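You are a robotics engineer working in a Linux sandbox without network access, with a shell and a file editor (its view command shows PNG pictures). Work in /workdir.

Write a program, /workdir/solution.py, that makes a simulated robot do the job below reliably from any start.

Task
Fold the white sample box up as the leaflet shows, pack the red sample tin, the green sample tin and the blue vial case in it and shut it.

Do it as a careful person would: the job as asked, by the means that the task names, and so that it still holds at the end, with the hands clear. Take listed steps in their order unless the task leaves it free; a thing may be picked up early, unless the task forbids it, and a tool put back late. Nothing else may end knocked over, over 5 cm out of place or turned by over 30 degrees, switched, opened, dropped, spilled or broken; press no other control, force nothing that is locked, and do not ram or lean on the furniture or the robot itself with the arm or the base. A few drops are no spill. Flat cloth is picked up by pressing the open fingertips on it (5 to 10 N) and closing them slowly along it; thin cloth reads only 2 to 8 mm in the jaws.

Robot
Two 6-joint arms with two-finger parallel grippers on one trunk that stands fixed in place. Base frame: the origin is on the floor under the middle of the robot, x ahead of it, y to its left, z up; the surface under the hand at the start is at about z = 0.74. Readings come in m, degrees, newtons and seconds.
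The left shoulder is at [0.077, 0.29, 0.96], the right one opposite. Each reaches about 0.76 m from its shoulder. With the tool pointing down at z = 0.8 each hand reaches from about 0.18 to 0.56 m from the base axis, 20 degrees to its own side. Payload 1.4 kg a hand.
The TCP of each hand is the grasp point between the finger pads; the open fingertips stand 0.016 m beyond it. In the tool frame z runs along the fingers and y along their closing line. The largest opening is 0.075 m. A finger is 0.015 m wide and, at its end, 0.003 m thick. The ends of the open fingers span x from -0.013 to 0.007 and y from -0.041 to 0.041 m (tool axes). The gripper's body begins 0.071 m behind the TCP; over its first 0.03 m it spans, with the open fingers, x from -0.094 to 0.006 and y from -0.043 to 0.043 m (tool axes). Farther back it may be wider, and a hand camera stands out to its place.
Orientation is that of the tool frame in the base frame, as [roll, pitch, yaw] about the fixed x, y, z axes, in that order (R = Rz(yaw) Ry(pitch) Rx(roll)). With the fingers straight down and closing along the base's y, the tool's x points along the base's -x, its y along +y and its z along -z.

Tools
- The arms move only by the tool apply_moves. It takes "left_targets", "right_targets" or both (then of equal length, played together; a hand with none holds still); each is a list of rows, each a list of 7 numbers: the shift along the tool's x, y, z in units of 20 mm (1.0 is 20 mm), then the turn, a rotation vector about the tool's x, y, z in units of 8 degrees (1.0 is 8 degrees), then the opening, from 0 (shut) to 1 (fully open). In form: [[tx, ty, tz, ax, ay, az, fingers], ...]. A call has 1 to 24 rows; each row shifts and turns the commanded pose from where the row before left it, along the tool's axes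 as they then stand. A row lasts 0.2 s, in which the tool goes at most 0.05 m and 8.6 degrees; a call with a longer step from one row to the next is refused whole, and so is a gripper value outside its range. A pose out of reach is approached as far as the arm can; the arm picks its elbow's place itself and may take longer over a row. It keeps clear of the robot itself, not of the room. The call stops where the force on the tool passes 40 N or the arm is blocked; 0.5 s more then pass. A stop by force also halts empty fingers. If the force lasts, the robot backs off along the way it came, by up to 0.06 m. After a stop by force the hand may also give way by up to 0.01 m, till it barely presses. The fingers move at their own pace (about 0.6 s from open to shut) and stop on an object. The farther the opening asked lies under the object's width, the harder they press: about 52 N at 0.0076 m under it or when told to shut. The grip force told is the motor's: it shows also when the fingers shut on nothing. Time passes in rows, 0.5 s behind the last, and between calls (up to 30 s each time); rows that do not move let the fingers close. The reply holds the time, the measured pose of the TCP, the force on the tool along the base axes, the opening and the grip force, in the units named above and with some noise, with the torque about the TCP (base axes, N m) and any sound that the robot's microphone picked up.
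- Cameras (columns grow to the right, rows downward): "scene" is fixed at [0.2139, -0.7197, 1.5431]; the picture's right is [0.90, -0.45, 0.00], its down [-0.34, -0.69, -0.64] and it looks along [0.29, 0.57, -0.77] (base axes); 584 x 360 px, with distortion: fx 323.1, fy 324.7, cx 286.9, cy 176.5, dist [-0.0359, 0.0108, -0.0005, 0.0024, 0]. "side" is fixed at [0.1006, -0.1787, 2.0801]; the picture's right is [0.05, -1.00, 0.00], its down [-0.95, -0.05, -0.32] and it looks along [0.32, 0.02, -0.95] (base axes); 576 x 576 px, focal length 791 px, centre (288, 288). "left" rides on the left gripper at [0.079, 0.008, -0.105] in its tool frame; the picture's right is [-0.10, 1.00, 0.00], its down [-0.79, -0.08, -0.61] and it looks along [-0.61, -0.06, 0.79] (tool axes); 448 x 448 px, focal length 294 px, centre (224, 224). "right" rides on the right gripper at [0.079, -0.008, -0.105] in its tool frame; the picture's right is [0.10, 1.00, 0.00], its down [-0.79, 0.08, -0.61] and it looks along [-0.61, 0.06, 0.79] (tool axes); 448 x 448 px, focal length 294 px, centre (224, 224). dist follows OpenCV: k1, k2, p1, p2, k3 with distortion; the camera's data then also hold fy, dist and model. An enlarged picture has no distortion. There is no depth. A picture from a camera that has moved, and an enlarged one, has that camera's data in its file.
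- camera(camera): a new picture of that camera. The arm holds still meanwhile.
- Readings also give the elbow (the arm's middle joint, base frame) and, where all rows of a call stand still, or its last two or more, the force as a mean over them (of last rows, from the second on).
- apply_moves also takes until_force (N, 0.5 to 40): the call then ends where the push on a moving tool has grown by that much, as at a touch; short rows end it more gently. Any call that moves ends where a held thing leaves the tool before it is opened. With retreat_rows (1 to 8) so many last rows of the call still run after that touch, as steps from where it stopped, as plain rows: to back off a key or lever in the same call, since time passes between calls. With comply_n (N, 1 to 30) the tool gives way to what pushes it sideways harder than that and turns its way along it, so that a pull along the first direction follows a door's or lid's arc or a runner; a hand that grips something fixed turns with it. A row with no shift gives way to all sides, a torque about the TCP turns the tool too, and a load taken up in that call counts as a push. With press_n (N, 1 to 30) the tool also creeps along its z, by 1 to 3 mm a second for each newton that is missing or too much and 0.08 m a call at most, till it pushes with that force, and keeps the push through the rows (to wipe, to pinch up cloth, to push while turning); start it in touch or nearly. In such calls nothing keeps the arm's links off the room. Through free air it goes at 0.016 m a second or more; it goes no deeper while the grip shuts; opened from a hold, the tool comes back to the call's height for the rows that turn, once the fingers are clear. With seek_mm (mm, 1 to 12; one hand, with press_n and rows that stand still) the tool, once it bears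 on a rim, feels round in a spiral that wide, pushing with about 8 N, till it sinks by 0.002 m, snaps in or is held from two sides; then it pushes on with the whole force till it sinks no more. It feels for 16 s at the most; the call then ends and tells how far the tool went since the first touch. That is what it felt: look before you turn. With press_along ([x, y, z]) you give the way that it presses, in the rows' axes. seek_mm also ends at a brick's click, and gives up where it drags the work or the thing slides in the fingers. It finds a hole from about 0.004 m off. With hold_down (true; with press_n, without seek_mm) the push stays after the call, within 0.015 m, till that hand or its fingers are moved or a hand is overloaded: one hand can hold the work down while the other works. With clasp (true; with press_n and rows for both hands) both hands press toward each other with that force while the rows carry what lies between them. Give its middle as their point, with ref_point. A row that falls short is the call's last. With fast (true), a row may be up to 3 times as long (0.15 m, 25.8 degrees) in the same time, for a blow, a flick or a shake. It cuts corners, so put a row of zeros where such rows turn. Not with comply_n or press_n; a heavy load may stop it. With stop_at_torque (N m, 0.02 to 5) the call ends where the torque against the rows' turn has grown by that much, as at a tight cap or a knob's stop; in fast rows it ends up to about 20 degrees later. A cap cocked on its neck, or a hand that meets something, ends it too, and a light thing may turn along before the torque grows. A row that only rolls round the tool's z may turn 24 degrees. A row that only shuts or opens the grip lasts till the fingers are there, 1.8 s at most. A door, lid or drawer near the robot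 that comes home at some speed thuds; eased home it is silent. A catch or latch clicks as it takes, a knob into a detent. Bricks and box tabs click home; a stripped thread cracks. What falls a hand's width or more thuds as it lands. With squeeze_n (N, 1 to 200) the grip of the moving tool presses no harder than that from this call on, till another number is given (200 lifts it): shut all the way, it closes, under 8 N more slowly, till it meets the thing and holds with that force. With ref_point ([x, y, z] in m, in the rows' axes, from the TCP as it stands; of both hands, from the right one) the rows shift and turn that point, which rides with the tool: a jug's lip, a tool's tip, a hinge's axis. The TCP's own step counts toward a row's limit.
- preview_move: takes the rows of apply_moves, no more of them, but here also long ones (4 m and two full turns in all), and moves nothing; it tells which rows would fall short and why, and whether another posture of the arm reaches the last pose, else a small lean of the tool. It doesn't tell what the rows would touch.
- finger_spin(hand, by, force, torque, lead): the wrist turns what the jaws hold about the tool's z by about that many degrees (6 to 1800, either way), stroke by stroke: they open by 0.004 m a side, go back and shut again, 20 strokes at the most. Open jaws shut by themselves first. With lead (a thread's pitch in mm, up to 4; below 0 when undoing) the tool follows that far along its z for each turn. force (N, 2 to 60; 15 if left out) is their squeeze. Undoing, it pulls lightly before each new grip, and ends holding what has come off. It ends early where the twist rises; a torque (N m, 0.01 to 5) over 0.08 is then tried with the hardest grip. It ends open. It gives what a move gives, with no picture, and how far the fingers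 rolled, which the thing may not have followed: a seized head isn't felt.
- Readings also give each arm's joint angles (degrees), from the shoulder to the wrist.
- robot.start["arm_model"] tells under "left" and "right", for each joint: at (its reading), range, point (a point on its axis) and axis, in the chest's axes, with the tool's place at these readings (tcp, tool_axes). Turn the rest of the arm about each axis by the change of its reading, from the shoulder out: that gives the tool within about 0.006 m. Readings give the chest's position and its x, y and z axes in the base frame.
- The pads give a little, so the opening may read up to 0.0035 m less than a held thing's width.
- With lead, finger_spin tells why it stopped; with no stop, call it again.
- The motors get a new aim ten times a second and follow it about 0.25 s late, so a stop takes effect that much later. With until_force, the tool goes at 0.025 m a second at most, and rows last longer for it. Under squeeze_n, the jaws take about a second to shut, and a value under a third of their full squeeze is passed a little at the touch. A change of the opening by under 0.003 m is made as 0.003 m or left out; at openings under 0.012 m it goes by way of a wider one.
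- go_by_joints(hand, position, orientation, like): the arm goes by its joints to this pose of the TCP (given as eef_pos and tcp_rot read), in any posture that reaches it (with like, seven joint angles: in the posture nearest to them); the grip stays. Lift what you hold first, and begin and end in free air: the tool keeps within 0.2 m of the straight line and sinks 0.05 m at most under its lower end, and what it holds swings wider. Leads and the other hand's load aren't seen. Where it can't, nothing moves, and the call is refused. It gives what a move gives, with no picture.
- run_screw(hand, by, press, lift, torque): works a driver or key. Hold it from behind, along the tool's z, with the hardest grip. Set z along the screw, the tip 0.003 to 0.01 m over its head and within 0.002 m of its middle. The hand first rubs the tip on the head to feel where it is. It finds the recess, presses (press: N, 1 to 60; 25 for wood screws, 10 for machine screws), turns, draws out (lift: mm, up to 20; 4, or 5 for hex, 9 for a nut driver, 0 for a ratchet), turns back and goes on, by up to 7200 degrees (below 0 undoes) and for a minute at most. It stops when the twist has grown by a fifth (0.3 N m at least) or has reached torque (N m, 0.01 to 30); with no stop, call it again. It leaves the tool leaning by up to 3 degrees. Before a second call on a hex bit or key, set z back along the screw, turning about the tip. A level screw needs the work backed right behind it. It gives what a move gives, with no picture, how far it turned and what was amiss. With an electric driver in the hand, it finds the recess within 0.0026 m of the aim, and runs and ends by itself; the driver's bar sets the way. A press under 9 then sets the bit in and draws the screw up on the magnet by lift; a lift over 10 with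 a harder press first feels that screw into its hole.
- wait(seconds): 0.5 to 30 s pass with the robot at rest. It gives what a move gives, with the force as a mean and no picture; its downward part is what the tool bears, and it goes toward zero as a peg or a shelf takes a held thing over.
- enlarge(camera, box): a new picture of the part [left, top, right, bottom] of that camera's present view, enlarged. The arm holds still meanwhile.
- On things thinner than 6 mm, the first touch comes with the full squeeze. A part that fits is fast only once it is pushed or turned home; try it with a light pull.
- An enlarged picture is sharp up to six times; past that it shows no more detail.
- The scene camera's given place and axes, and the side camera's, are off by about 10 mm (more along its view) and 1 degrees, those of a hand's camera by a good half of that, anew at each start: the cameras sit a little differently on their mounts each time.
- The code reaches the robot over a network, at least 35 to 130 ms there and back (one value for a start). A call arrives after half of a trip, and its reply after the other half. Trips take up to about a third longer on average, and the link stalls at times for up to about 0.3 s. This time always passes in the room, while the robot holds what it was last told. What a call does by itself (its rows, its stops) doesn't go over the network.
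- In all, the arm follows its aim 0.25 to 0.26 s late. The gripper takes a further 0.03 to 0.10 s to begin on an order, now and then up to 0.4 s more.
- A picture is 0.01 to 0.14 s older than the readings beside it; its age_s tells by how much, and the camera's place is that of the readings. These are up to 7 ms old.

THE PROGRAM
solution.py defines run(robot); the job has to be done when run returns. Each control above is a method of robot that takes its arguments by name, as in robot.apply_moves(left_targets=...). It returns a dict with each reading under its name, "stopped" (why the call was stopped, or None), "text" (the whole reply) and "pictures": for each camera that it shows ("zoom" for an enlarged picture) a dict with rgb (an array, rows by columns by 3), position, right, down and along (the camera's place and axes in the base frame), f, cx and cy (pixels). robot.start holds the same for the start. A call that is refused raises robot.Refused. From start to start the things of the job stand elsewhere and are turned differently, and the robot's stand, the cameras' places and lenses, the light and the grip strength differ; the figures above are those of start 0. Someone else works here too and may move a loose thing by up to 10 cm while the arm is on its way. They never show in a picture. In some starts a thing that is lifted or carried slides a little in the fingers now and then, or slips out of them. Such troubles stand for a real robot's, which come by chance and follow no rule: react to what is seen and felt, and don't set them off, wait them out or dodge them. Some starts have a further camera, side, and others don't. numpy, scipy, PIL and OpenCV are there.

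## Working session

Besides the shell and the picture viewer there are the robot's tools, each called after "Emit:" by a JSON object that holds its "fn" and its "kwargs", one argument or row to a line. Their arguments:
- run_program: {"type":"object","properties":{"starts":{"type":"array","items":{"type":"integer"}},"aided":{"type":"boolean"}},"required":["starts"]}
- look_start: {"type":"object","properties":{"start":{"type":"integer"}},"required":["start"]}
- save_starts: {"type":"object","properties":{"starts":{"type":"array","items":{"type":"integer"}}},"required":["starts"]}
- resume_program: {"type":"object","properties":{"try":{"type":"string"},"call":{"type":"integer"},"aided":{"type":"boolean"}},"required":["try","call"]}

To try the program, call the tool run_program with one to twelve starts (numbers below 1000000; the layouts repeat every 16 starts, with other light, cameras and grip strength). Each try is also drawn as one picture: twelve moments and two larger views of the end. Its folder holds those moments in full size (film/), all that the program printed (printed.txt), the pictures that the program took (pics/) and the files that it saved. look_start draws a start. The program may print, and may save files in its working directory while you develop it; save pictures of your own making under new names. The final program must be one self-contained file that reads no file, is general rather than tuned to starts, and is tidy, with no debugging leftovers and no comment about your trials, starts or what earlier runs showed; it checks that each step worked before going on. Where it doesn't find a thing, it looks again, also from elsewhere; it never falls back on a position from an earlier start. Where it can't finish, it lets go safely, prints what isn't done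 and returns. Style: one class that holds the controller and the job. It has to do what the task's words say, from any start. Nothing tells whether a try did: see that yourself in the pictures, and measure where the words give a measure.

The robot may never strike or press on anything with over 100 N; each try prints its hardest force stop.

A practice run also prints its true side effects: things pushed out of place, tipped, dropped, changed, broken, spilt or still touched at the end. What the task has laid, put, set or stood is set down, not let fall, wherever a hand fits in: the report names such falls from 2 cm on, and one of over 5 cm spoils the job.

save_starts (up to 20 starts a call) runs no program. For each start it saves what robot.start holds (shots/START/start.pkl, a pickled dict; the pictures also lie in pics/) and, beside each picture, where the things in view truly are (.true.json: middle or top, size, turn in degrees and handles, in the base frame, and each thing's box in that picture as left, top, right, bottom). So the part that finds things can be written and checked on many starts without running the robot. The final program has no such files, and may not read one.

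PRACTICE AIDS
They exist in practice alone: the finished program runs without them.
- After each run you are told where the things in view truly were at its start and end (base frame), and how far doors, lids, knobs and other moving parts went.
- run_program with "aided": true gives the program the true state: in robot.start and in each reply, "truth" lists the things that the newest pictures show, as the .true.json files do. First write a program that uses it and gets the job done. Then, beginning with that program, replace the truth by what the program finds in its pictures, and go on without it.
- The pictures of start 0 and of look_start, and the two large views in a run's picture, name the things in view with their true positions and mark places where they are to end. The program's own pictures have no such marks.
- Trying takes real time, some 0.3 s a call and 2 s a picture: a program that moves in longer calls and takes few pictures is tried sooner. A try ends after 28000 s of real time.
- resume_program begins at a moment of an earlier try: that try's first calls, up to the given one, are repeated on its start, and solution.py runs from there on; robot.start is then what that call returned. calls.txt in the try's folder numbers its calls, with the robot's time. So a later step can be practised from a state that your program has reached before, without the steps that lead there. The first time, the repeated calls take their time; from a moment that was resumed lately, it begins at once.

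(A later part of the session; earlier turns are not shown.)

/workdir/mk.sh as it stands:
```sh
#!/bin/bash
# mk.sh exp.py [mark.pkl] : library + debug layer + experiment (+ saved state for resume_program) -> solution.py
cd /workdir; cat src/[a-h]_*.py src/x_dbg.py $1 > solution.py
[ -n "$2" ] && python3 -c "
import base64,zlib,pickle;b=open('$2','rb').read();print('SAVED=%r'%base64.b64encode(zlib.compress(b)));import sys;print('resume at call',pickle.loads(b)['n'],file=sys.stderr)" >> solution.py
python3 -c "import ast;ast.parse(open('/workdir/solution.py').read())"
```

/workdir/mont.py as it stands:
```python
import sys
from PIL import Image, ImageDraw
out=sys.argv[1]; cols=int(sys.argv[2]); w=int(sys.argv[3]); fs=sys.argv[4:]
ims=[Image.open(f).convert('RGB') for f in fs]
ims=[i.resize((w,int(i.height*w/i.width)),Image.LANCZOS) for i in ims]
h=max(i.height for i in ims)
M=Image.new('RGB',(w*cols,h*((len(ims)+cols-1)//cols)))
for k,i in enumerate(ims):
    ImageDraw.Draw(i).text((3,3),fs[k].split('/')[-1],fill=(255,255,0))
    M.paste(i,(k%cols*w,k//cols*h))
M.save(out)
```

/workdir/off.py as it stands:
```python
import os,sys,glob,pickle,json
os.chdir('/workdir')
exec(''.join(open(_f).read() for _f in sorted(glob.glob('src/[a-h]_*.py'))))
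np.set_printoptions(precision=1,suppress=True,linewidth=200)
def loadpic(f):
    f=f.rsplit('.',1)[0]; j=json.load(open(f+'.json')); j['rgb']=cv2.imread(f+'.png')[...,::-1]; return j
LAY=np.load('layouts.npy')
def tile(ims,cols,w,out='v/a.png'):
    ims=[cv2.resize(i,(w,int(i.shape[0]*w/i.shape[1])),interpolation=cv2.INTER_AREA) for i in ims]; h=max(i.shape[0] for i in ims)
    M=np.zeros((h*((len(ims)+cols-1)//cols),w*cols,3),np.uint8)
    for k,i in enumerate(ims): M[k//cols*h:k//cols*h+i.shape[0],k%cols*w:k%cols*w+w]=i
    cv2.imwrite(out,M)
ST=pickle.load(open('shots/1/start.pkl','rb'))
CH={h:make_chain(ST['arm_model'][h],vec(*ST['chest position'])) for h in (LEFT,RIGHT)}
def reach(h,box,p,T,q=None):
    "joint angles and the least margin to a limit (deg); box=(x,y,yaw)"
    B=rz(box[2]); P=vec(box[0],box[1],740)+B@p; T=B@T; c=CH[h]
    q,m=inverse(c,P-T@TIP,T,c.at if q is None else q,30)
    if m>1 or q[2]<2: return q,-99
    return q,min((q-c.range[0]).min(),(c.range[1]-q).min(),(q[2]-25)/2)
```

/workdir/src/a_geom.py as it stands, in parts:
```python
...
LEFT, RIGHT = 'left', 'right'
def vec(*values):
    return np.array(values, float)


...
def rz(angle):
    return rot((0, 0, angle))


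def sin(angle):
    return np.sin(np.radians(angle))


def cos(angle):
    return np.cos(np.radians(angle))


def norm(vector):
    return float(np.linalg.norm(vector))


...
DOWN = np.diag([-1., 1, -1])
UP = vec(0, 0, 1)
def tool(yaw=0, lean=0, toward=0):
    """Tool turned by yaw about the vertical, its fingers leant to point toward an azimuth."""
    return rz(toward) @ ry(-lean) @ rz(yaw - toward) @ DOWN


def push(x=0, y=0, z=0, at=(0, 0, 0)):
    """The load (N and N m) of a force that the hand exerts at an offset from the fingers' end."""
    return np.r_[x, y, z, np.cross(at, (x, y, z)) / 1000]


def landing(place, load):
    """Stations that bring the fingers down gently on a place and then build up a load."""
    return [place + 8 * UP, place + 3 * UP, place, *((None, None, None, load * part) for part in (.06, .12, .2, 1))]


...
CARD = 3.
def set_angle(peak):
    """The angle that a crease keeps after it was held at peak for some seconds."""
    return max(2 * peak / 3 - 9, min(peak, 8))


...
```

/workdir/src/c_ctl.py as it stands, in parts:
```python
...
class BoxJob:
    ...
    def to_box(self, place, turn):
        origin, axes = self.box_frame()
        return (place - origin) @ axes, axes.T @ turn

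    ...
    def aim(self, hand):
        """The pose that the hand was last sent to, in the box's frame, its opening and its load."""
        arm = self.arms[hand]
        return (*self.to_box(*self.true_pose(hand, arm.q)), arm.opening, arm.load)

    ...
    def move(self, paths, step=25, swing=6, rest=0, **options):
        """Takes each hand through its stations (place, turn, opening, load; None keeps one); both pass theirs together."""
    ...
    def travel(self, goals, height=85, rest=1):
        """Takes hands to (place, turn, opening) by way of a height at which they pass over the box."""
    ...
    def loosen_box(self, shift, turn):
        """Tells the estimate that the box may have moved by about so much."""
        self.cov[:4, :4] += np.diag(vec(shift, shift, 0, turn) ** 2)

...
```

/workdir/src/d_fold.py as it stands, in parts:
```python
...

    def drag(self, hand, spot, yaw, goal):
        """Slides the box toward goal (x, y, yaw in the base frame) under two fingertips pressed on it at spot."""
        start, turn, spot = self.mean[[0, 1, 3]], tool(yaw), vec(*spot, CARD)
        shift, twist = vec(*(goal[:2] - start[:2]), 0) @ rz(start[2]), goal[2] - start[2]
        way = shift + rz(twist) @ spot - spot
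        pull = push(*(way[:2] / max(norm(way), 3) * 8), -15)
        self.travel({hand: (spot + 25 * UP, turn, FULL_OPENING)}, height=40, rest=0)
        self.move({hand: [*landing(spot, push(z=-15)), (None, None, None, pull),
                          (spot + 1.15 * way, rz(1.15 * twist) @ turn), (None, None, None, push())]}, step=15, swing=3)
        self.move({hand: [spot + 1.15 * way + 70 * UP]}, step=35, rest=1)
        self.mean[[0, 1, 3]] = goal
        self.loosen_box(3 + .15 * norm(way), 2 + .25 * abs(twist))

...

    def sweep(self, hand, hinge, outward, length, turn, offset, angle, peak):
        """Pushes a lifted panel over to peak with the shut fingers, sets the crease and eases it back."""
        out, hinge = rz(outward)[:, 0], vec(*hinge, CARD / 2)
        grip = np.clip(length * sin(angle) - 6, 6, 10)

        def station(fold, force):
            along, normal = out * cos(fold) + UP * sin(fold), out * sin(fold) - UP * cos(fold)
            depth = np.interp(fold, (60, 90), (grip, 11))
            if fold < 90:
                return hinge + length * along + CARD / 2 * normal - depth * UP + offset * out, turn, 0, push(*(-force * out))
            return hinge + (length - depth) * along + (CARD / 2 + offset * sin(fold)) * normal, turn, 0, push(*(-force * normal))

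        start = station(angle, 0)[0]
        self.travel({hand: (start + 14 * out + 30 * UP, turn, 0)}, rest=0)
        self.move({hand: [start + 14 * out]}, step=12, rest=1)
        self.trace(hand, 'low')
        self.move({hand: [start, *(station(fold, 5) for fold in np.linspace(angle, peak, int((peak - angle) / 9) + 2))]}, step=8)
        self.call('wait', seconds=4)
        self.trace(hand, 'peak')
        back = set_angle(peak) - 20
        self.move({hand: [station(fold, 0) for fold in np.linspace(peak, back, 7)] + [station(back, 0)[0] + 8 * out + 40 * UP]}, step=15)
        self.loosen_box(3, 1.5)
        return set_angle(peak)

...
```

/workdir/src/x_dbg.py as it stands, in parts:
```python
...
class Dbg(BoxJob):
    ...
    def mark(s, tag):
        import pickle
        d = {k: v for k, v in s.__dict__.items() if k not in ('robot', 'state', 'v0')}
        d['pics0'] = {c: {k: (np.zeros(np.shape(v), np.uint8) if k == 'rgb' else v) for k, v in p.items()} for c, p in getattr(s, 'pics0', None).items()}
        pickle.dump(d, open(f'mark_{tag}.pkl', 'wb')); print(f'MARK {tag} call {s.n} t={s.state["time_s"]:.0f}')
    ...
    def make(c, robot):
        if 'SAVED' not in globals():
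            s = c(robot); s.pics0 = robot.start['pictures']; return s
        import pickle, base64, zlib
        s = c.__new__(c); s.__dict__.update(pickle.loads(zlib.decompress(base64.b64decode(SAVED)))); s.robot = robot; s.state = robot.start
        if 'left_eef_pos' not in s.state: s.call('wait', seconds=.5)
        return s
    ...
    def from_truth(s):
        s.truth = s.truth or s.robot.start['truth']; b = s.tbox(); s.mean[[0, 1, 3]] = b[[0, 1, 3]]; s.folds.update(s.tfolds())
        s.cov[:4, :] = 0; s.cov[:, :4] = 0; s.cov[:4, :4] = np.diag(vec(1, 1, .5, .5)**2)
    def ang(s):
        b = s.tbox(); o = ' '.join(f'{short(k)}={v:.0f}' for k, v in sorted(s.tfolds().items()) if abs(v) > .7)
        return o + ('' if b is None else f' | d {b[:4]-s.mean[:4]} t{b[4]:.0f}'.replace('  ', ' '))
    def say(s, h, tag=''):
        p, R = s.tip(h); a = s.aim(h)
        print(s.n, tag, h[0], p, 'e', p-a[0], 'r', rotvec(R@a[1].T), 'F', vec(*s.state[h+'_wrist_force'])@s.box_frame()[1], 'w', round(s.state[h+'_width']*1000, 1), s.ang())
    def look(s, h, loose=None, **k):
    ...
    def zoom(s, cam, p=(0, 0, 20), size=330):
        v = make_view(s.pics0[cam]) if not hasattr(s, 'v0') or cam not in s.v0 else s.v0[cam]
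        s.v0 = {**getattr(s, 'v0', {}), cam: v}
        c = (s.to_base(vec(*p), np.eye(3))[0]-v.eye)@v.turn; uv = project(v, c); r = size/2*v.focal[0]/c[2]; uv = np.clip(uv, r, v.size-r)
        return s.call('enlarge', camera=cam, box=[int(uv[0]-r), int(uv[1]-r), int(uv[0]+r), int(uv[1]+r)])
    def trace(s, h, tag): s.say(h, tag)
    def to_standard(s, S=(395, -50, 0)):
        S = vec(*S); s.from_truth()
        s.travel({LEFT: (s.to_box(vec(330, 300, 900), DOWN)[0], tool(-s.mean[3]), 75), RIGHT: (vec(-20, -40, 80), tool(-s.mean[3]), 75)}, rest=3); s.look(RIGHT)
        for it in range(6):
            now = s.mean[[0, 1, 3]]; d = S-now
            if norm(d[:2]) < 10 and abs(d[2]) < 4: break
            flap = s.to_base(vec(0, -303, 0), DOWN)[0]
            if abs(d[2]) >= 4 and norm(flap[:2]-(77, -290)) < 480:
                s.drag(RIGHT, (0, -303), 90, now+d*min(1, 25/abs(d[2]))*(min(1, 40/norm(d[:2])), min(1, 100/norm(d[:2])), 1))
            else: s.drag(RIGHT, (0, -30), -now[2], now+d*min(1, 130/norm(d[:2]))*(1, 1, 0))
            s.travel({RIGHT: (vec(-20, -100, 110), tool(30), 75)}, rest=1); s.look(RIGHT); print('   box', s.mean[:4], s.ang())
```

Emit:
{"fn": "run_program", "kwargs": {
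  "starts": [15],
  "aided": true
}}

```text
start 15: the program crashed; ended at 99 s after 54 calls; force stops 0; side effects: shipper is still touched; picture: runs/028_start15/film.png
truly, at the start (base frame, m): white sample box middle [0.353, -0.045, 0.741], turned -172.0 degrees; red sample tin middle [0.588, 0.24, 0.75], turned 145.0 degrees; white sample box inside top [0.353, -0.047, 0.743], turned -172.0 degrees; green sample tin middle [0.267, 0.242, 0.75], turned -108.0 degrees; blue vial case middle [0.358, 0.295, 0.75], turned -3.0 degrees; white sample box right side middle [0.243, -0.061, 0.741], turned to 0.0 degrees (shut 90.0, open 0.0); white sample box right front ear middle [0.228, 0.045, 0.741], turned to -0.0 degrees (shut 90.0, open 0.0); white sample box front wall middle [0.338, 0.06, 0.741], turned to -0.0 degrees (shut 90.0, open 0.0); white sample box wall top middle [0.334, 0.088, 0.741], turned to -0.0 degrees (shut 90.0, open 0.0); white sample box inner wall middle [0.33, 0.115, 0.741], turned to 0.0 degrees (shut 90.0, open 0.0); white sample box right back ear middle [0.258, -0.166, 0.741], turned to 0.0 degrees (shut 90.0, open 0.0); white sample box back wall middle [0.368, -0.15, 0.741], turned to -0.0 degrees (shut 90.0, open 0.0); white sample box left side middle [0.463, -0.029, 0.741], turned to 0.0 degrees (shut 90.0, open 0.0); white sample box left front ear middle [0.447, 0.077, 0.741], turned to -0.0 degrees (shut 90.0, open 0.0); white sample box left back ear middle [0.478, -0.134, 0.741], turned to 0.0 degrees (shut 90.0, open 0.0); white sample box right lid wing middle [0.283, -0.268, 0.741], turned to 0.0 degrees (shut 90.0, open 0.0)
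truly, at the end (base frame, m): white sample box middle [0.368, -0.05, 0.741], turned -174.0 degrees; red sample tin middle [0.588, 0.24, 0.75], turned 145.0 degrees; white sample box inside top [0.368, -0.051, 0.743], turned -174.0 degrees; green sample tin middle [0.267, 0.242, 0.75], turned -108.0 degrees; blue vial case middle [0.358, 0.295, 0.75], turned -3.0 degrees; white sample box right side middle [0.257, -0.061, 0.742], turned to 0.1 degrees (shut 90.0, open 0.0); white sample box right back ear middle [0.269, -0.166, 0.742], turned to 0.1 degrees (shut 90.0, open 0.0); white sample box back wall middle [0.379, -0.155, 0.741], turned to 0.1 degrees (shut 90.0, open 0.0); white sample box right front ear middle [0.247, 0.046, 0.742], turned to -0.0 degrees (shut 90.0, open 0.0); white sample box front wall middle [0.357, 0.056, 0.742], turned to 0.1 degrees (shut 90.0, open 0.0); white sample box right lid wing middle [0.289, -0.269, 0.742], turned to 0.1 degrees (shut 90.0, open 0.0); white sample box wall top middle [0.354, 0.084, 0.742], turned to 0.0 degrees (shut 90.0, open 0.0); white sample box lid middle [0.389, -0.256, 0.742], turned to -0.1 degrees (shut 90.0, open 0.0); white sample box left side middle [0.479, -0.038, 0.742], turned to 0.1 degrees (shut 90.0, open 0.0); white sample box inner wall middle [0.351, 0.111, 0.742], turned to 0.0 degrees (shut 90.0, open 0.0); white sample box left back ear middle [0.489, -0.143, 0.742], turned to 0.1 degrees (shut 90.0, open 0.0)
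truly, parts that move: white sample box right side turns from 90 (shut) to 0 (open) degrees: 0 at the start, 0 to 0.1 on the way, 0.1 at the end; white sample box right front ear turns from 90 (shut) to 0 (open) degrees: -0 at the start, -0 to -0 on the way, -0 at the end; white sample box front wall turns from 90 (shut) to 0 (open) degrees: -0 at the start, -0 to 0.1 on the way, 0.1 at the end; white sample box wall top turns from 90 (shut) to 0 (open) degrees: -0 at the start, -0 to -0 on the way, 0 at the end; white sample box inner wall turns from 90 (shut) to 0 (open) degrees: 0 at the start, 0 to 0 on the way, 0 at the end; white sample box right back ear turns from 90 (shut) to 0 (open) degrees: 0 at the start, 0 to 0.1 on the way, 0.1 at the end; white sample box back wall turns from 90 (shut) to 0 (open) degrees: -0 at the start, -0 to 0.1 on the way, 0.1 at the end; white sample box left side turns from 90 (shut) to 0 (open) degrees: 0 at the start, 0 to 0.1 on the way, 0.1 at the end
4 look r ok 184 / 200 dp [-1.4 -8.8 -2.7] dr [-1.   2.8  0.3] 
9 look r ok 163 / 170 dp [18.3  6.1  0.3] dr [-0.  -0.5 -5.5] 
   box [369.5 -56.  739.9   5. ]  | d [-5.5 -1.  0.6 1. ] t0
14 look r ok 158 / 167 dp [17.7  4.5  0.2] dr [-0.1 -0.  -5. ] 
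   box [369.8 -55.  739.9   4.8]  | d [-5.8 -1. -0.4 1.2] t0
19 look r ok 160 / 171 dp [16.   0.5  0.1] dr [-0.1  0.  -5. ] 
   box [370.8 -50.6 739.9   4.9]  | d [-6.8 -0.4 0.6 1.1] t0
24 look r ok 155 / 171 dp [15.1  1.1  0.1] dr [-0.1 -0.1 -5. ] 
   box [372.2 -51.3 739.9   4.9]  | d [-8.2 0.3 0.6 1.1] t0
29 look r ok 164 / 175 dp [15.3  1.4  0.1] dr [ 0.   0.1 -4.7] 
   box [371.6 -51.2 739.9   4.6]  | d [-7.6 0.2 0.6 1.4] t0
34 look r ok 135 / 174 dp [12.4  1.8  0.7] dr [-0.1 -0.4 -4.6] 
   box [376.3 -51.5 740.    4.5]  | d [-12.3  0.5  0.5  1.5] t0
MARK std call 34 t=73
fs 37 dn w74.5 g0 in-20.0,-5.5 out54.4,-8.4 l-2.2 F0,21 a0.0
fs 38 c70 w69.2 g0 in-15.2,-7.1 out54.0,-8.8 l-1.4 F3,16 a0.0
fs 39 c66 w66.9 g2 in-14.8,-7.2 out52.1,-8.9 l-1.4 F5,16 a0.1
fs 40 c62 w62.3 g3 in-13.8,-7.1 out48.5,-8.8 l-1.5 F2,14 a0.1
fs 42 l0/62 w61.6 g0 in-14.0,-6.6 out47.6,-6.6 l-0.0 F4,15 a0.1
fs 43 l3/62 w61.6 g0 in-14.2,-6.0 out47.3,-2.9 l3.0 F4,16 a0.1
fs 44 l6/59 w58.1 g0 in-14.0,-5.8 out43.8,-0.3 l5.3 F3,16 a0.1
fs 46 l10/59 w58.1 g0 in-14.1,-5.3 out43.3,3.9 l9.1 F4,15 a0.1
fs 47 l15/56 w54.7 g0 in-14.2,-5.1 out38.9,7.8 l13.6 F4,16 a0.1
fs 48 l20/56 w54.7 g0 in-15.1,-4.4 out36.7,13.2 l18.7 F2,15 a0.1
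fs 50 l26/53 w54.3 g0 in-15.0,-3.8 out34.4,18.6 l24.4 F2,14 a0.1
 | d [-4.  2.7 -0.4 1. ] t0
   MSG 54 right hand out of reach, approached as far as the arm can: row 14 (row 14: the arm would meet the robot's body; short by 0.005 m and 1.0 degrees)
Traceback (most recent call last):
  File "solution.py", line 814, in run
    s.move({hand: [(down[0]+25*UP, *down[1:3]), *landing(down[0], down[3])]}, step=15)
    ~~~~~~^^^^^^^^^^^^^^^^^^^^^^^^^^^^^^^^^^^^^^^^^^^^^^^^^^^^^^^^^^^^^^^^^^^^^^^^^^^^
  File "solution.py", line 479, in move
    raise Mishap(f'a move was cut short ({trouble})')
<run_path>.Mishap: a move was cut short (right hand out of reach, approached as far as the arm can: row 14 (row 14: the arm would meet the robot's body; short by 0.005 m and 1.0 degrees))
```

```bash
cd /workdir; cp -r src old/src_ctx3
python3 - <<'EOF'
import re
s=open('src/d_fold.py').read()
a=s.index('    def drag('); b=s.index('    def sweep(')
new='''    def press(self, grips, force=17):
        """Sets each hand's shut fingers down on the card at its (spot, turn)."""
        self.travel({hand: (vec(*spot, 30), turn, 0) for hand, (spot, turn) in grips.items()}, rest=0)
        self.move({hand: landing(vec(*spot, CARD + 1), push(z=-force)) for hand, (spot, turn) in grips.items()}, step=15)

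    def lift_off(self, *hands, height=70):
        self.move({hand: [(None, None, None, push()), self.aim(hand)[0] + height * UP] for hand in hands}, step=35, rest=1)

    def drag(self, grips, goal):
        """Slides the box to goal (x, y, yaw in the base frame) under the hands; to turn it takes both."""
        start, paths = self.mean[[0, 1, 3]], {}
        shift, twist = vec(*(goal[:2] - start[:2]), 0) @ rz(start[2]), goal[2] - start[2]
        self.press(grips, 15)
        for hand, (spot, turn) in grips.items():
            places = [part * shift + rz(part * twist) @ vec(*spot, CARD + 1) for part in np.linspace(0, 1.03, 5)]
            way = places[-1] - places[0]
            paths[hand] = [(None, None, None, push(*(way[:2] / max(norm(way), 3) * 7), -15)), *places[1:]]
        self.move(paths, step=15)
        self.lift_off(*grips)
        self.mean[[0, 1, 3]] = goal
        self.loosen_box(4 + .1 * norm(shift), 2 + .15 * abs(twist))

    # ------------------------------------------------------------ folding

    def lift_edge(self, hand, holder, hinge, outward, length, turn, peak=58, force=14):
        """Raises a flat panel: the shut fingers press on its edge toward the crease and carry it up its arc."""
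        out, hinge = rz(outward)[:, 0], vec(*hinge, CARD / 2)
        hold = self.arms[holder].load

        def station(fold, force, down=0, gap=0):
            along = out * cos(fold) + UP * sin(fold)
            return hinge + (length + gap) * along + 3 * out - CARD / 2 * UP, turn, 0, push(*(-force * along - down * UP))

        def backing(fold, force):
            return None, None, None, hold + push(*(.7 * force * cos(fold) * out))

        start = station(0, 0, gap=8)[0]
        self.travel({hand: (start + 25 * UP, turn, 0)}, rest=0)
        self.move({hand: landing(start, push(z=-9))}, step=15)
        self.trace(hand, 'down')
        self.move({hand: [station(0, force / 2, 9, 6), station(0, force, 7), station(0, force, 4)],
                   holder: [backing(0, force / 2), backing(0, force)]}, step=4, rest=1)
        self.trace(hand, 'bite')
        folds = np.linspace(0, peak, 11)
        self.move({hand: [station(fold, force) for fold in folds], holder: [backing(fold, force) for fold in folds]}, rest=4)
        self.trace(hand, 'peak')
        self.move({hand: [station(peak, 0), station(peak, 0, gap=25), station(peak, 0, gap=25)[0] + 20 * UP],
                   holder: [backing(0, 0)]}, rest=1)
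        self.loosen_box(4, 2)
        return set_angle(peak)

'''
open('src/d_fold.py','w').write(s[:a]+new+s[b:])
s=open('src/x_dbg.py').read()
a=s.index('    def to_standard(')
s=s[:a]+'''    def to_standard(s, S=(395, -50, 0)):
        S = vec(*S); s.from_truth(); y0 = s.mean[3]
        s.travel({LEFT: (s.to_box(vec(330, 300, 900), DOWN)[0], tool(-y0), 75), RIGHT: (vec(-20, -40, 80), tool(-y0), 75)}, rest=3); s.look(RIGHT)
        for it in range(6):
            now = s.mean[[0, 1, 3]]; d = S-now
            if norm(d[:2]) < 8 and abs(d[2]) < 3: break
            if norm(d[:2]) < 70:
                s.travel({RIGHT: (vec(0, -220, 80), tool(-now[2]), 75), LEFT: (vec(0, 70, 80), tool(-now[2], 15, -60), 75)}, rest=2); s.look(LEFT); s.look(RIGHT)
                s.drag({RIGHT: ((0, -220), tool(-now[2])), LEFT: ((0, 50), tool(-now[2], 15, -60))}, S)
            else:
                s.drag({RIGHT: ((0, -30), tool(-now[2]))}, now+d*min(1, 130/norm(d[:2]))*(1, 1, 0))
            s.look(RIGHT); print('   box', s.mean[:4], s.ang())
'''
open('src/x_dbg.py','w').write(s)
EOF
cat > exp/r2.py <<'EOF'


def run(robot):
    s = Dbg.make(robot); R = RIGHT; L = LEFT
    if 'SAVED' not in globals(): s.to_standard(); s.mark('std')
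    for nm, h, o, spot, hturn, hinge, outward, length, turn in (
            ('far side', R, L, (-35, -35), tool(-90, 15, -90), (86.5, -35), 0, 49.3, tool(90, 6, 0)),
            ('near side', R, L, (35, -35), tool(-90, 15, -90), (-86.5, -35), 180, 49.3, tool(90)),
            ('flap', R, L, (0, 0), tool(0, 15, -70), (0, -283.2), -90, 40.1, tool(0)),
            ('inner', L, R, (0, -60), tool(0), (0, 137.5), 90, 46.4, tool(0))):
        out = rz(outward)[:, 0]
        s.travel({h: (vec(*hinge, 80)+out*length, turn, 0), o: (vec(*spot, 80), hturn, 0)}, rest=2); s.look(o)
        s.press({o: (spot, hturn)}); s.look(h)
        s.folds[nm] = s.lift_edge(h, o, hinge, outward, length, turn)
        s.look(h, {nm: 8}); s.lift_off(o); print('  ', s.ang())
    s.zoom('scene')
EOF
./mk.sh exp/r2.py
```

```text
(no output)
```

Emit:
{"fn": "run_program", "kwargs": {
  "starts": [15,14],
  "aided": true
}}

```text
start 15: the program crashed; ended at 69 s after 53 calls; force stops 0; side effects: none; picture: runs/029_start15/film.png
truly, at the start (base frame, m): white sample box middle [0.353, -0.045, 0.741], turned -172.0 degrees; red sample tin middle [0.588, 0.24, 0.75], turned 145.0 degrees; white sample box inside top [0.353, -0.047, 0.743], turned -172.0 degrees; green sample tin middle [0.267, 0.242, 0.75], turned -108.0 degrees; blue vial case middle [0.358, 0.295, 0.75], turned -3.0 degrees; white sample box right side middle [0.243, -0.061, 0.741], turned to 0.0 degrees (shut 90.0, open 0.0); white sample box right front ear middle [0.228, 0.045, 0.741], turned to -0.0 degrees (shut 90.0, open 0.0); white sample box front wall middle [0.338, 0.06, 0.741], turned to -0.0 degrees (shut 90.0, open 0.0); white sample box wall top middle [0.334, 0.088, 0.741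], turned to -0.0 degrees (shut 90.0, open 0.0); white sample box inner wall middle [0.33, 0.115, 0.741], turned to 0.0 degrees (shut 90.0, open 0.0); white sample box right back ear middle [0.258, -0.166, 0.741], turned to 0.0 degrees (shut 90.0, open 0.0); white sample box back wall middle [0.368, -0.15, 0.741], turned to -0.0 degrees (shut 90.0, open 0.0); white sample box left side middle [0.463, -0.029, 0.741], turned to 0.0 degrees (shut 90.0, open 0.0); white sample box left front ear middle [0.447, 0.077, 0.741], turned to -0.0 degrees (shut 90.0, open 0.0); white sample box left back ear middle [0.478, -0.134, 0.741], turned to 0.0 degrees (shut 90.0, open 0.0); white sample box right lid wing middle [0.283, -0.268, 0.741], turned to 0.0 degrees (shut 90.0, open 0.0)
truly, at the end (base frame, m): white sample box middle [0.388, -0.05, 0.742], turned -176.0 degrees; red sample tin middle [0.588, 0.24, 0.75], turned 145.0 degrees; white sample box inside top [0.389, -0.052, 0.743], turned -176.0 degrees; green sample tin middle [0.267, 0.242, 0.75], turned -108.0 degrees; blue vial case middle [0.358, 0.295, 0.75], turned -3.0 degrees; white sample box left back ear middle [0.506, -0.148, 0.742], turned to 0.0 degrees (shut 90.0, open 0.0); white sample box back wall middle [0.396, -0.156, 0.742], turned to -0.0 degrees (shut 90.0, open 0.0); white sample box left lid wing middle [0.503, -0.253, 0.742], turned to 0.2 degrees (shut 90.0, open 0.0); white sample box front wall middle [0.381, 0.056, 0.742], turned to 0.2 degrees (shut 90.0, open 0.0); white sample box right side middle [0.278, -0.058, 0.742], turned to 0.2 degrees (shut 90.0, open 0.0); white sample box lid middle [0.403, -0.257, 0.741], turned to 0.0 degrees (shut 90.0, open 0.0); white sample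 box wall top middle [0.379, 0.084, 0.742], turned to -0.0 degrees (shut 90.0, open 0.0); white sample box left side middle [0.499, -0.043, 0.742], turned to 0.2 degrees (shut 90.0, open 0.0); white sample box right front ear middle [0.27, 0.05, 0.742], turned to 0.2 degrees (shut 90.0, open 0.0); white sample box inner wall middle [0.378, 0.111, 0.742], turned to -0.0 degrees (shut 90.0, open 0.0); white sample box left front ear middle [0.492, 0.065, 0.742], turned to 0.2 degrees (shut 90.0, open 0.0)
truly, parts that move: white sample box right side turns from 90 (shut) to 0 (open) degrees: 0 at the start, 0 to 0.2 on the way, 0.2 at the end; white sample box right front ear turns from 90 (shut) to 0 (open) degrees: -0 at the start, -0 to 0.2 on the way, 0.2 at the end; white sample box front wall turns from 90 (shut) to 0 (open) degrees: -0 at the start, -0 to 0.2 on the way, 0.2 at the end; white sample box wall top turns from 90 (shut) to 0 (open) degrees: -0 at the start, -0 to -0 on the way, -0 at the end; white sample box inner wall turns from 90 (shut) to 0 (open) degrees: 0 at the start, 0 to 0 on the way, -0 at the end; white sample box right back ear turns from 90 (shut) to 0 (open) degrees: 0 at the start, 0 to 0 on the way, 0 at the end; white sample box back wall turns from 90 (shut) to 0 (open) degrees: -0 at the start, -0 to -0 on the way, -0 at the end; white sample box left side turns from 90 (shut) to 0 (open) degrees: 0 at the start, 0 to 0.2 on the way, 0.2 at the end
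 [ 0.7  4.9 -0.1] dr [ 0.8 -0.1  0.2] 
12 look r ok 143 / 143 dp [-6.3 -1.1  1.3] dr [-0.  -0.4 -6.7] 
   box [377.6 -50.1 740.    6.5]  | d [-0.6 -0.9 0.5 0.5] t0
14 look l ok 189 / 189 dp [0.9 0.2 0.1] dr [-0.1  0.1 -0.3] 
15 look r ok 119 / 119 dp [-0.2  0.7  0.1] dr [0.  0.1 0. ] 
20 look r ok 147 / 147 dp [-8.1  1.8  0.1] dr [ 0.  -0.  -5.1] 
   box [384.5 -52.4 740.    4.9]  | d [-1.5 1.4 -0.5 1.1] t0
22 look l ok 188 / 188 dp [ 1.9 -1.4  0. ] dr [-0.  -0.  -0.4] 
23 look r ok 121 / 121 dp [-0.1  0.5 -0. ] dr [ 0.  0. -0.] 
28 look r ok 145 / 145 dp [-5.4  0.1  0.2] dr [ 0.  -0.1 -4.6] 
   box [384.1 -50.9 740.    4.4]  | d [-0.1 0.9 0.5 0.6] t0
30 look l ok 189 / 189 dp [ 0.3  0.1 -0.1] dr [ 0.   0.  -0.1] 
31 look r ok 119 / 119 dp [-0.   0.4 -0.2] dr [ 0.   0.1 -0. ] 
36 look r ok 150 / 150 dp [-5.2  0.5  0.1] dr [-0.  -0.  -3.4] 
   box [388.  -51.1 740.    3.3]  | d [ 0.  1.1 -0.5 0.7] t0
38 look l ok 189 / 189 dp [ 1.5 -0.1  0.2] dr [-0.  -0.1 -0.1] 
39 look r ok 123 / 123 dp [-0.1 -0.1  0. ] dr [-0.  0.  0.] 
44 look r ok 148 / 148 dp [-5.   0.9 -0. ] dr [ 0.  -0.  -3.3] 
   box [387.9 -51.3 740.    3.2]  | d [ 0.1 1.3 -0.5 0.8] t0
46 look l ok 189 / 189 dp [ 0.8 -0.4  0.1] dr [-0.   0.  -0.1] 
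47 look r ok 119 / 119 dp [ 0.1  0.8 -0.1] dr [0.  0.  0.1] 
52 look r ok 148 / 148 dp [-5.   0.9 -0. ] dr [-0.  -0.  -3.2] 
   box [388.2 -51.4 740.    3.1]  | d [-0.2 1.4 0.5 0.9] t0
MARK std call 52 t=66
   MSG 53 left hand out of reach, approached as far as the arm can: row 8 (row 8: the arm would meet the other arm; short by 0.003 m and 3.0 degrees)
Traceback (most recent call last):
  File "solution.py", line 811, in run
    s.travel({h: (vec(*hinge, 80)+out*length, turn, 0), o: (vec(*spot, 80), hturn, 0)}, rest=2); s.look(o)
    ~~~~~~~~^^^^^^^^^^^^^^^^^^^^^^^^^^^^^^^^^^^^^^^^^^^^^^^^^^^^^^^^^^^^^^^^^^^^^^^^^^^^^^^^^^^
  File "solution.py", line 524, in travel
    self.move(paths, step=40, swing=8.3, rest=rest)
    ~~~~~~~~~^^^^^^^^^^^^^^^^^^^^^^^^^^^^^^^^^^^^^^
  File "solution.py", line 479, in move
    raise Mishap(f'a move was cut short ({trouble})')
<run_path>.Mishap: a move was cut short (left hand out of reach, approached as far as the arm can: row 8 (row 8: the arm would meet the other arm; short by 0.003 m and 3.0 degrees))

start 14: the program crashed; ended at 73 s after 52 calls; force stops 0; side effects: none; picture: runs/029_start14/film.png
truly, at the start (base frame, m): white sample box middle [0.449, -0.041, 0.741], turned 159.0 degrees; red sample tin middle [0.385, 0.234, 0.75], turned 1.0 degrees; white sample box inside top [0.448, -0.042, 0.743], turned 159.0 degrees; green sample tin middle [0.458, 0.22, 0.75], turned 84.0 degrees; blue vial case middle [0.55, 0.235, 0.75], turned -29.0 degrees; white sample box right back ear middle [0.307, -0.1, 0.741], turned to 0.0 degrees (shut 90.0, open 0.0); white sample box right side middle [0.345, -0.001, 0.741], turned to 0.0 degrees (shut 90.0, open 0.0); white sample box right lid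 wing middle [0.279, -0.201, 0.741], turned to 0.0 degrees (shut 90.0, open 0.0); white sample box back wall middle [0.411, -0.14, 0.741], turned to -0.0 degrees (shut 90.0, open 0.0); white sample box right front ear middle [0.383, 0.099, 0.741], turned to -0.0 degrees (shut 90.0, open 0.0); white sample box lid middle [0.374, -0.234, 0.741], turned to 0.0 degrees (shut 90.0, open 0.0); white sample box front wall middle [0.487, 0.059, 0.741], turned to -0.0 degrees (shut 90.0, open 0.0); white sample box wall top middle [0.497, 0.085, 0.741], turned to -0.0 degrees (shut 90.0, open 0.0); white sample box inner wall middle [0.506, 0.11, 0.741], turned to 0.0 degrees (shut 90.0, open 0.0); white sample box left back ear middle [0.514, -0.179, 0.741], turned to 0.0 degrees (shut 90.0, open 0.0); white sample box left side middle [0.552, -0.08, 0.741], turned to 0.0 degrees (shut 90.0, open 0.0)
truly, at the end (base frame, m): white sample box middle [0.423, -0.05, 0.742], turned 171.0 degrees; red sample tin middle [0.385, 0.234, 0.75], turned 1.0 degrees; white sample box inside top [0.422, -0.052, 0.743], turned 171.0 degrees; green sample tin middle [0.458, 0.22, 0.75], turned 84.0 degrees; blue vial case middle [0.55, 0.235, 0.75], turned -29.0 degrees; white sample box lid middle [0.392, -0.255, 0.741], turned to 0.0 degrees (shut 90.0, open 0.0); white sample box front wall middle [0.439, 0.055, 0.742], turned to 0.3 degrees (shut 90.0, open 0.0); white sample box wall top middle [0.443, 0.082, 0.742], turned to 0.0 degrees (shut 90.0, open 0.0); white sample box lid flap middle [0.377, -0.351, 0.742], turned to 0.4 degrees (shut 90.0, open 0.0); white sample box right side middle [0.313, -0.034, 0.742], turned to 0.3 degrees (shut 90.0, open 0.0); white sample box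 left lid wing middle [0.491, -0.274, 0.742], turned to 0.4 degrees (shut 90.0, open 0.0); white sample box right front ear middle [0.329, 0.072, 0.742], turned to 0.0 degrees (shut 90.0, open 0.0); white sample box right lid wing middle [0.291, -0.244, 0.742], turned to 0.4 degrees (shut 90.0, open 0.0); white sample box inner wall middle [0.447, 0.109, 0.742], turned to -0.0 degrees (shut 90.0, open 0.0); white sample box back wall middle [0.407, -0.156, 0.742], turned to -0.0 degrees (shut 90.0, open 0.0); white sample box left side middle [0.533, -0.067, 0.742], turned to 0.2 degrees (shut 90.0, open 0.0)
truly, parts that move: white sample box right back ear turns from 90 (shut) to 0 (open) degrees: 0 at the start, 0 to 0 on the way, 0 at the end; white sample box right side turns from 90 (shut) to 0 (open) degrees: 0 at the start, 0 to 0.3 on the way, 0.3 at the end; white sample box right lid wing turns from 90 (shut) to 0 (open) degrees: 0 at the start, 0 to 0.4 on the way, 0.4 at the end; white sample box back wall turns from 90 (shut) to 0 (open) degrees: -0 at the start, -0 to -0 on the way, -0 at the end; white sample box right front ear turns from 90 (shut) to 0 (open) degrees: -0 at the start, -0 to -0 on the way, 0 at the end; white sample box lid turns from 90 (shut) to 0 (open) degrees: 0 at the start, 0 to 0 on the way, 0 at the end; white sample box front wall turns from 90 (shut) to 0 (open) degrees: -0 at the start, -0 to 0.4 on the way, 0.3 at the end; white sample box wall top turns from 90 (shut) to 0 (open) degrees: -0 at the start, -0 to -0 on the way, 0 at the end
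 r ok 156 / 158 dp [12.8 -4.8  0.3] dr [ 0.1  0.1 12.3] 
   box [429.  -45.8 740.  -12.1]  | d [ 4. -3.2 -0.5 -0.9] t0
22 look l ok 209 / 209 dp [-4.7  1.6 -0.2] dr [-0.1  0.   0.3] 
23 look r ok 124 / 130 dp [-1.   1.2 -0.3] dr [0.1 0.1 0.2] 
28 look r ok 156 / 162 dp [ 8.2 -4.   0.1] dr [ 0.1  0.1 10.5] 
   box [426.4 -47.2 740.  -10.3]  | d [ 2.6 -2.8 -0.5 -0.7] t0
30 look l ok 200 / 202 dp [-2.2  0.8  0.1] dr [-0.   0.1  0.2] 
31 look r ok 120 / 126 dp [-0.3  0.7 -0.2] dr [ 0.  -0.   0.1] 
36 look r ok 155 / 161 dp [ 7.  -2.5  0.1] dr [0.1 0.1 9.3] 
   box [423.2 -48.3 740.   -9.2]  | d [ 3.8 -1.7 -0.5 -0.8] t0
38 look l ok 200 / 203 dp [-2.3  0.3 -0.1] dr [-0.   0.1  0.2] 
39 look r ok 118 / 123 dp [-0.5  0.  -0. ] dr [-0.  0.  0.] 
44 look r ok 162 / 166 dp [ 4.5 -2.5  0.2] dr [0.1 0.1 8.5] 
   box [422.4 -48.9 740.   -8.4]  | d [ 2.6 -1.1 -0.5 -0.6] t0
46 look l ok 197 / 199 dp [-0.7  0.5 -0. ] dr [-0.   0.   0.1] 
47 look r ok 117 / 123 dp [ 0.2  0.1 -0.2] dr [-0.  -0.1  0. ] 
52 look r ok 161 / 166 dp [ 4.2 -1.9  0.2] dr [0.1 0.  7.7] 
   box [419.8 -48.6 740.   -7.6]  | d [ 3.2 -1.4 0.5 -1.4] t0
MARK std call 52 t=73
Traceback (most recent call last):
  File "solution.py", line 811, in run
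    s.travel({h: (vec(*hinge, 80)+out*length, turn, 0), o: (vec(*spot, 80), hturn, 0)}, rest=2); s.look(o)
    ~~~~~~~~^^^^^^^^^^^^^^^^^^^^^^^^^^^^^^^^^^^^^^^^^^^^^^^^^^^^^^^^^^^^^^^^^^^^^^^^^^^^^^^^^^^
  File "solution.py", line 524, in travel
    self.move(paths, step=40, swing=8.3, rest=rest)
    ~~~~~~~~~^^^^^^^^^^^^^^^^^^^^^^^^^^^^^^^^^^^^^^
  File "solution.py", line 467, in move
    rows = self.plan(paths, step, swing, rest)
  File "solution.py", line 496, in plan
    poses = {hand: self.command_for(self.arms[hand], start[0] + (goal[0] - start[0]) * part,
                   ~~~~~~~~~~~~~~~~^^^^^^^^^^^^^^^^^^^^^^^^^^^^^^^^^^^^^^^^^^^^^^^^^^^^^^^^^
  File "solution.py", line 457, in command_for
    raise Mishap(f'a pose is out of reach {np.round(q)} {miss:.0f}')
<run_path>.Mishap: a pose is out of reach [ 27.  81.   5.  90.  94. -55.] 5
```

```bash
cd /workdir; cat > exp/r3.py <<'EOF'


def run(robot):
    s = Dbg.make(robot); R = RIGHT; L = LEFT; S = vec(395, -50, 0)
    now = s.mean[[0, 1, 3]]
    grips = {RIGHT: ((0, -220), tool(-now[2])), LEFT: ((0, 50), tool(-now[2], 15, -60))}
    start, paths = s.mean[[0, 1, 3]], {}; goal = S
    shift, twist = vec(*(goal[:2] - start[:2]), 0) @ rz(start[2]), goal[2] - start[2]
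    s.press(grips, 15); s.say(L, 'pressed'); s.say(R)
    for hand, (spot, turn) in grips.items():
        places = [part * shift + rz(part * twist) @ vec(*spot, CARD + 1) for part in np.linspace(0, 2, 5)]
        way = places[-1] - places[0]; print(hand, way/2)
        paths[hand] = [(None, None, None, push(*(way[:2] / max(norm(way), 3) * 7), -15)), *places[1:]]
    for k in range(5):
        s.move({h: [p[k]] for h, p in paths.items()}, step=15, rest=2); s.say(L, str(k)); s.say(R)
    s.zoom('scene'); s.lift_off(L, R); s.look(R); print(s.ang())
EOF
./mk.sh exp/r3.py runs/029_start14/mark_std.pkl
```

```text
resume at call 52
```

Emit:
{"fn": "resume_program", "kwargs": {
  "try": "029_start14",
  "call": 52,
  "aided": true
}}

```text
start 14: the program ran to its end; ended at 87 s after 10 calls; force stops 0; side effects: none; picture: runs/030_start14/film.png
truly, at the start (base frame, m): white sample box middle [0.449, -0.041, 0.741], turned 159.0 degrees; red sample tin middle [0.385, 0.234, 0.75], turned 1.0 degrees; white sample box inside top [0.448, -0.042, 0.743], turned 159.0 degrees; green sample tin middle [0.458, 0.22, 0.75], turned 84.0 degrees; blue vial case middle [0.55, 0.235, 0.75], turned -29.0 degrees; white sample box right back ear middle [0.307, -0.1, 0.741], turned to 0.0 degrees (shut 90.0, open 0.0); white sample box right side middle [0.345, -0.001, 0.741], turned to 0.0 degrees (shut 90.0, open 0.0); white sample box right lid wing middle [0.279, -0.201, 0.741], turned to 0.0 degrees (shut 90.0, open 0.0); white sample box back wall middle [0.411, -0.14, 0.741], turned to -0.0 degrees (shut 90.0, open 0.0); white sample box right front ear middle [0.383, 0.099, 0.741], turned to -0.0 degrees (shut 90.0, open 0.0); white sample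 box lid middle [0.374, -0.234, 0.741], turned to 0.0 degrees (shut 90.0, open 0.0); white sample box front wall middle [0.487, 0.059, 0.741], turned to -0.0 degrees (shut 90.0, open 0.0); white sample box wall top middle [0.497, 0.085, 0.741], turned to -0.0 degrees (shut 90.0, open 0.0); white sample box inner wall middle [0.506, 0.11, 0.741], turned to 0.0 degrees (shut 90.0, open 0.0); white sample box left back ear middle [0.514, -0.179, 0.741], turned to 0.0 degrees (shut 90.0, open 0.0); white sample box left side middle [0.552, -0.08, 0.741], turned to 0.0 degrees (shut 90.0, open 0.0)
truly, at the end (base frame, m): white sample box middle [0.42, -0.051, 0.742], turned 173.0 degrees; red sample tin middle [0.385, 0.234, 0.75], turned 1.0 degrees; white sample box inside top [0.42, -0.052, 0.743], turned 173.0 degrees; green sample tin middle [0.458, 0.22, 0.75], turned 84.0 degrees; blue vial case middle [0.55, 0.235, 0.75], turned -29.0 degrees; white sample box lid middle [0.393, -0.256, 0.741], turned to 0.0 degrees (shut 90.0, open 0.0); white sample box right side middle [0.31, -0.036, 0.742], turned to 0.3 degrees (shut 90.0, open 0.0); white sample box right front ear middle [0.324, 0.07, 0.742], turned to 0.0 degrees (shut 90.0, open 0.0); white sample box front wall middle [0.434, 0.055, 0.742], turned to 0.2 degrees (shut 90.0, open 0.0); white sample box lid flap middle [0.381, -0.352, 0.742], turned to 0.4 degrees (shut 90.0, open 0.0); white sample box left lid wing middle [0.493, -0.273, 0.742], turned to 0.4 degrees (shut 90.0, open 0.0); white sample box wall top middle [0.438, 0.082, 0.742], turned to 0.0 degrees (shut 90.0, open 0.0); white sample box right lid wing middle [0.293, -0.246, 0.742], turned to 0.4 degrees (shut 90.0, open 0.0);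 white sample box back wall middle [0.406, -0.156, 0.742], turned to -0.0 degrees (shut 90.0, open 0.0); white sample box inner wall middle [0.441, 0.109, 0.742], turned to -0.0 degrees (shut 90.0, open 0.0); white sample box left back ear middle [0.516, -0.17, 0.742], turned to 0.3 degrees (shut 90.0, open 0.0)
truly, parts that move: white sample box right back ear turns from 90 (shut) to 0 (open) degrees: 0 at the start, 0 to 0.3 on the way, 0.3 at the end; white sample box right side turns from 90 (shut) to 0 (open) degrees: 0 at the start, 0 to 0.3 on the way, 0.3 at the end; white sample box right lid wing turns from 90 (shut) to 0 (open) degrees: 0 at the start, 0 to 0.4 on the way, 0.4 at the end; white sample box back wall turns from 90 (shut) to 0 (open) degrees: -0 at the start, -0 to -0 on the way, -0 at the end; white sample box right front ear turns from 90 (shut) to 0 (open) degrees: -0 at the start, -0 to -0 on the way, 0 at the end; white sample box lid turns from 90 (shut) to 0 (open) degrees: 0 at the start, 0 to 0 on the way, 0 at the end; white sample box front wall turns from 90 (shut) to 0 (open) degrees: -0 at the start, -0 to 0.4 on the way, 0.2 at the end; white sample box wall top turns from 90 (shut) to 0 (open) degrees: -0 at the start, -0 to -0 on the way, 0 at the end
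54 pressed l [-2.2 51.9  0.4] e [-2.7  2.1 -3.6] r [ 0.3  0.4 -0.4] F [-0.7  0.  15.9] w 0.0  | d [ 3.2 -1.4 -0.5 -1.4] t0
54  r [  -2.9 -220.4    1.8] e [-2.9 -0.4 -2.2] r [-0.2  0.2 -0.1] F [ 0.7  1.  16.5] w 0.0  | d [ 3.2 -1.4 -0.5 -1.4] t0
right [ 4.6 -0.8  0. ]
left [-31.   -5.5   0. ]
55 0 l [-6.  49.2  0.6] e [-6.5 -1.1 -2.8] r [ 0.1  1.  -0.9] F [ 7.4  0.6 13.3] w 0.0  | d [ 3.2 -2.4 -0.5 -1.4] t0
55  r [  -0.7 -221.6    1.6] e [-0.2 -1.9 -2.2] r [-0.2 -0.2 -0.4] F [-7.8  0.9 14.1] w 0.0  | d [ 3.2 -2.4 -0.5 -1.4] t0
56 1 l [-14.3  49.    0.5] e [ 1.3  1.6 -3.5] r [ 0.3 -0.5  0.5] F [ 9.3  0.3 10.4] w 0.0  | d [ 2.2 -2.4 -0.5 -0.4] t0
56  r [   0.2 -220.4    1.3] e [-2.3  1.4 -2.7] r [-0.2 -0.5 -0.1] F [-9.6  3.2 15.1] w 0.0  | d [ 2.2 -2.4 -0.5 -0.4] t0
57 2 l [-26.5  47.9   0.8] e [ 4.6  3.  -3.2] r [ 0.3 -1.   0.6] F [ 8.6 -0.5 10.4] w 0.0  | d [ 2.2 -2.4 -0.5 -0.4] t0
57  r [   0.7 -220.6    1.3] e [-4.1  2.1 -2.7] r [-0.1  0.2  0.1] F [-11.    2.7  15.1] w 0.0  | d [ 2.2 -2.4 -0.5 -0.4] t0
58 3 l [-42.2  46.4   1.2] e [ 4.3  4.3 -2.8] r [ 0.6 -0.9  0.7] F [ 9.2  0.9 10.1] w 0.0  | d [ 1.2 -2.4 -0.5 -0.4] t0
58  r [   2.1 -221.2    1.4] e [-5.   1.5 -2.6] r [-0.1  0.4  0.3] F [-12.8   1.2  14.3] w 0.0  | d [ 1.2 -2.4 -0.5 -0.4] t0
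59 4 l [-56.6  44.4   1. ] e [ 5.3  5.5 -3. ] r [ 0.7 -1.2  0.9] F [ 8.9  1.4 11. ] w 0.0  | d [ 0.2 -2.4 -0.5 -0.4] t0
59  r [   2.9 -222.     1.4] e [-6.5  0.6 -2.6] r [-0.2  0.8  0.3] F [-11.9   0.4  15.3] w 0.0  | d [ 0.2 -2.4 -0.5 -0.4] t0
62 look r ok 157 / 160 dp [-1.6  1.5 -0.3] dr [ 0.3  0.2 -0.4] 
 | d [ 0.4 -1.8 0.5 0.3] t0
```

```bash
cd /workdir; ls runs/029_start15/film runs/029_start15/pics | head -40; cat runs/029_start15/calls.txt | tail -3 | cut -c1-300; python3 - <<'EOF'
exec(open('off.py').read())
for h in CH: print(h, CH[h].range, CH[h].points, CH[h].tcp)
S=(395,-50,0)
for p,T in (((-35,-35,3),tool(-90,15,-90)),((35,-35,3),tool(-90,15,-90)),((-35,-35,80),tool(-90,15,-90)),((35,-35,80),tool(-90,15,-90)),((35,-35,80),tool(-90,25,-70)),((0,-35,80),tool(0,25,-70)),((35,0,80),tool(0,25,-70))):
    print(p, reach(LEFT,S,vec(*p),T))
for p,T in (((147,-35,0),tool(90,6,0)),((147,-35,80),tool(90,6,0)),((147,-35,80),tool(90,15,0)),((147,-60,80),tool(90,10,0)),((147,-60,0),tool(90,0,0)),((147,-35,0),tool(0,10,0))):
    print(p, reach(RIGHT,S,vec(*p),T))
EOF
```

```text
runs/029_start15/film:
00_0s.png
01_7s.png
02_14s.png
03_19s.png
04_26s.png
05_32s.png
06_44s.png
07_50s.png
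08_56s.png
09_62s.png
10_69s.png
11_69s.png

runs/029_start15/pics:
000_left.json
000_left.png
000_right.json
000_right.png
000_scene.json
000_scene.png
000_side.json
000_side.png
004_right.json
004_right.png
007_left.json
007_left.png
008_right.json
008_right.png
014_right.json
014_right.png
016_left.json
016_left.png
017_right.json
017_right.png
024_right.json
024_right.png
026_left.json
026_left.png
027_right.json
51 66.1 s apply_moves
52 66.2 s camera
53 68.7 s apply_moves
left [[-148.  -88.    2.  -88.    2. -118.]
 [ 173.  118.  175.   88.  178.  118.]] [[  59.9  300.   919.2]
 [  79.1  294.4  960.1]
 [ 136.7  277.7 1217.2]
 [ 379.   207.4 1221.7]
 [ 417.   196.4 1147.7]
 [ 379.2  207.7 1112.4]] [335.6 208.9 981.3]
right [[-148.  -88.    2.  -88.    2. -118.]
 [ 173.  118.  175.   88.  178.  118.]] [[  59.9 -300.   919.2]
 [  76.6 -288.9  960.1]
 [ 149.6 -240.6 1209.1]
 [ 359.5 -101.8 1191.8]
 [ 392.6  -80.  1117.8]
 [ 359.7 -101.8 1082.5]] [ 315.8 -102.4  951.4]
(-35, -35, 3) (array([ 51.7,  56.2,  71.9,  40. ,  80.8, -37.3]), np.float64(23.45112273383871))
(35, -35, 3) (array([ 45.8,  70.4,  43.9,  54.9,  79.6, -43.2]), np.float64(9.428949063100351))
(-35, -35, 80) (array([ 51.7,  49.9,  65.3,  52.9,  80.8, -37.3]), np.float64(20.157522899427562))
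(35, -35, 80) (array([ 45.8,  68.4,  30.2,  70.6,  79.6, -43.2]), np.float64(2.577620534269583))
(35, -35, 80) (array([ 45.9,  48.8,  69.5,  38.7,  80.1, -42.1]), np.float64(22.250656035566834))
(0, -35, 80) (array([41.5, 44.7, 79.5, 33.6, 78.4, 43.8]), np.float64(27.24820053564379))
(35, 0, 80) (array([35.5, 46.2, 76.5, 36.2, 76.2, 38.1]), np.float64(25.772593383357616))
(147, -35, 0) (array([ 29.2,  74.3,  37.8,  62.7,  92.9, -60.9]), np.float64(6.379682624640218))
(147, -35, 80) (array([ 29.2,  77.1,  13.8,  83.8,  92.9, -60.9]), np.float64(-5.615340163356337))
(147, -35, 80) (array([ 30.8,  56.5,  55.8,  54.7,  97.6, -60.1]), np.float64(15.420094734558262))
(147, -60, 80) (array([ 27.5,  58.5,  51. ,  61.6,  94.6, -62.9]), np.float64(12.998585721238559))
(147, -60, 0) (array([ 25.9,  86. ,  13.8,  80.1,  90. , -64.1]), np.float64(-5.617226080918166))
(147, -35, 0) (array([23.5, 75.6, 33.9, 61.3, 94. , 23.2]), np.float64(4.456933622732556))
```

```bash
cd /workdir; python3 mont.py v/a.png 2 700 runs/029_start15/film/11_69s.png runs/024_start15/film/08*.png; python3 -c "
import cv2;print(cv2.imread('runs/029_start15/film/11_69s.png').shape)"
```

```text
(400, 640, 3)
```

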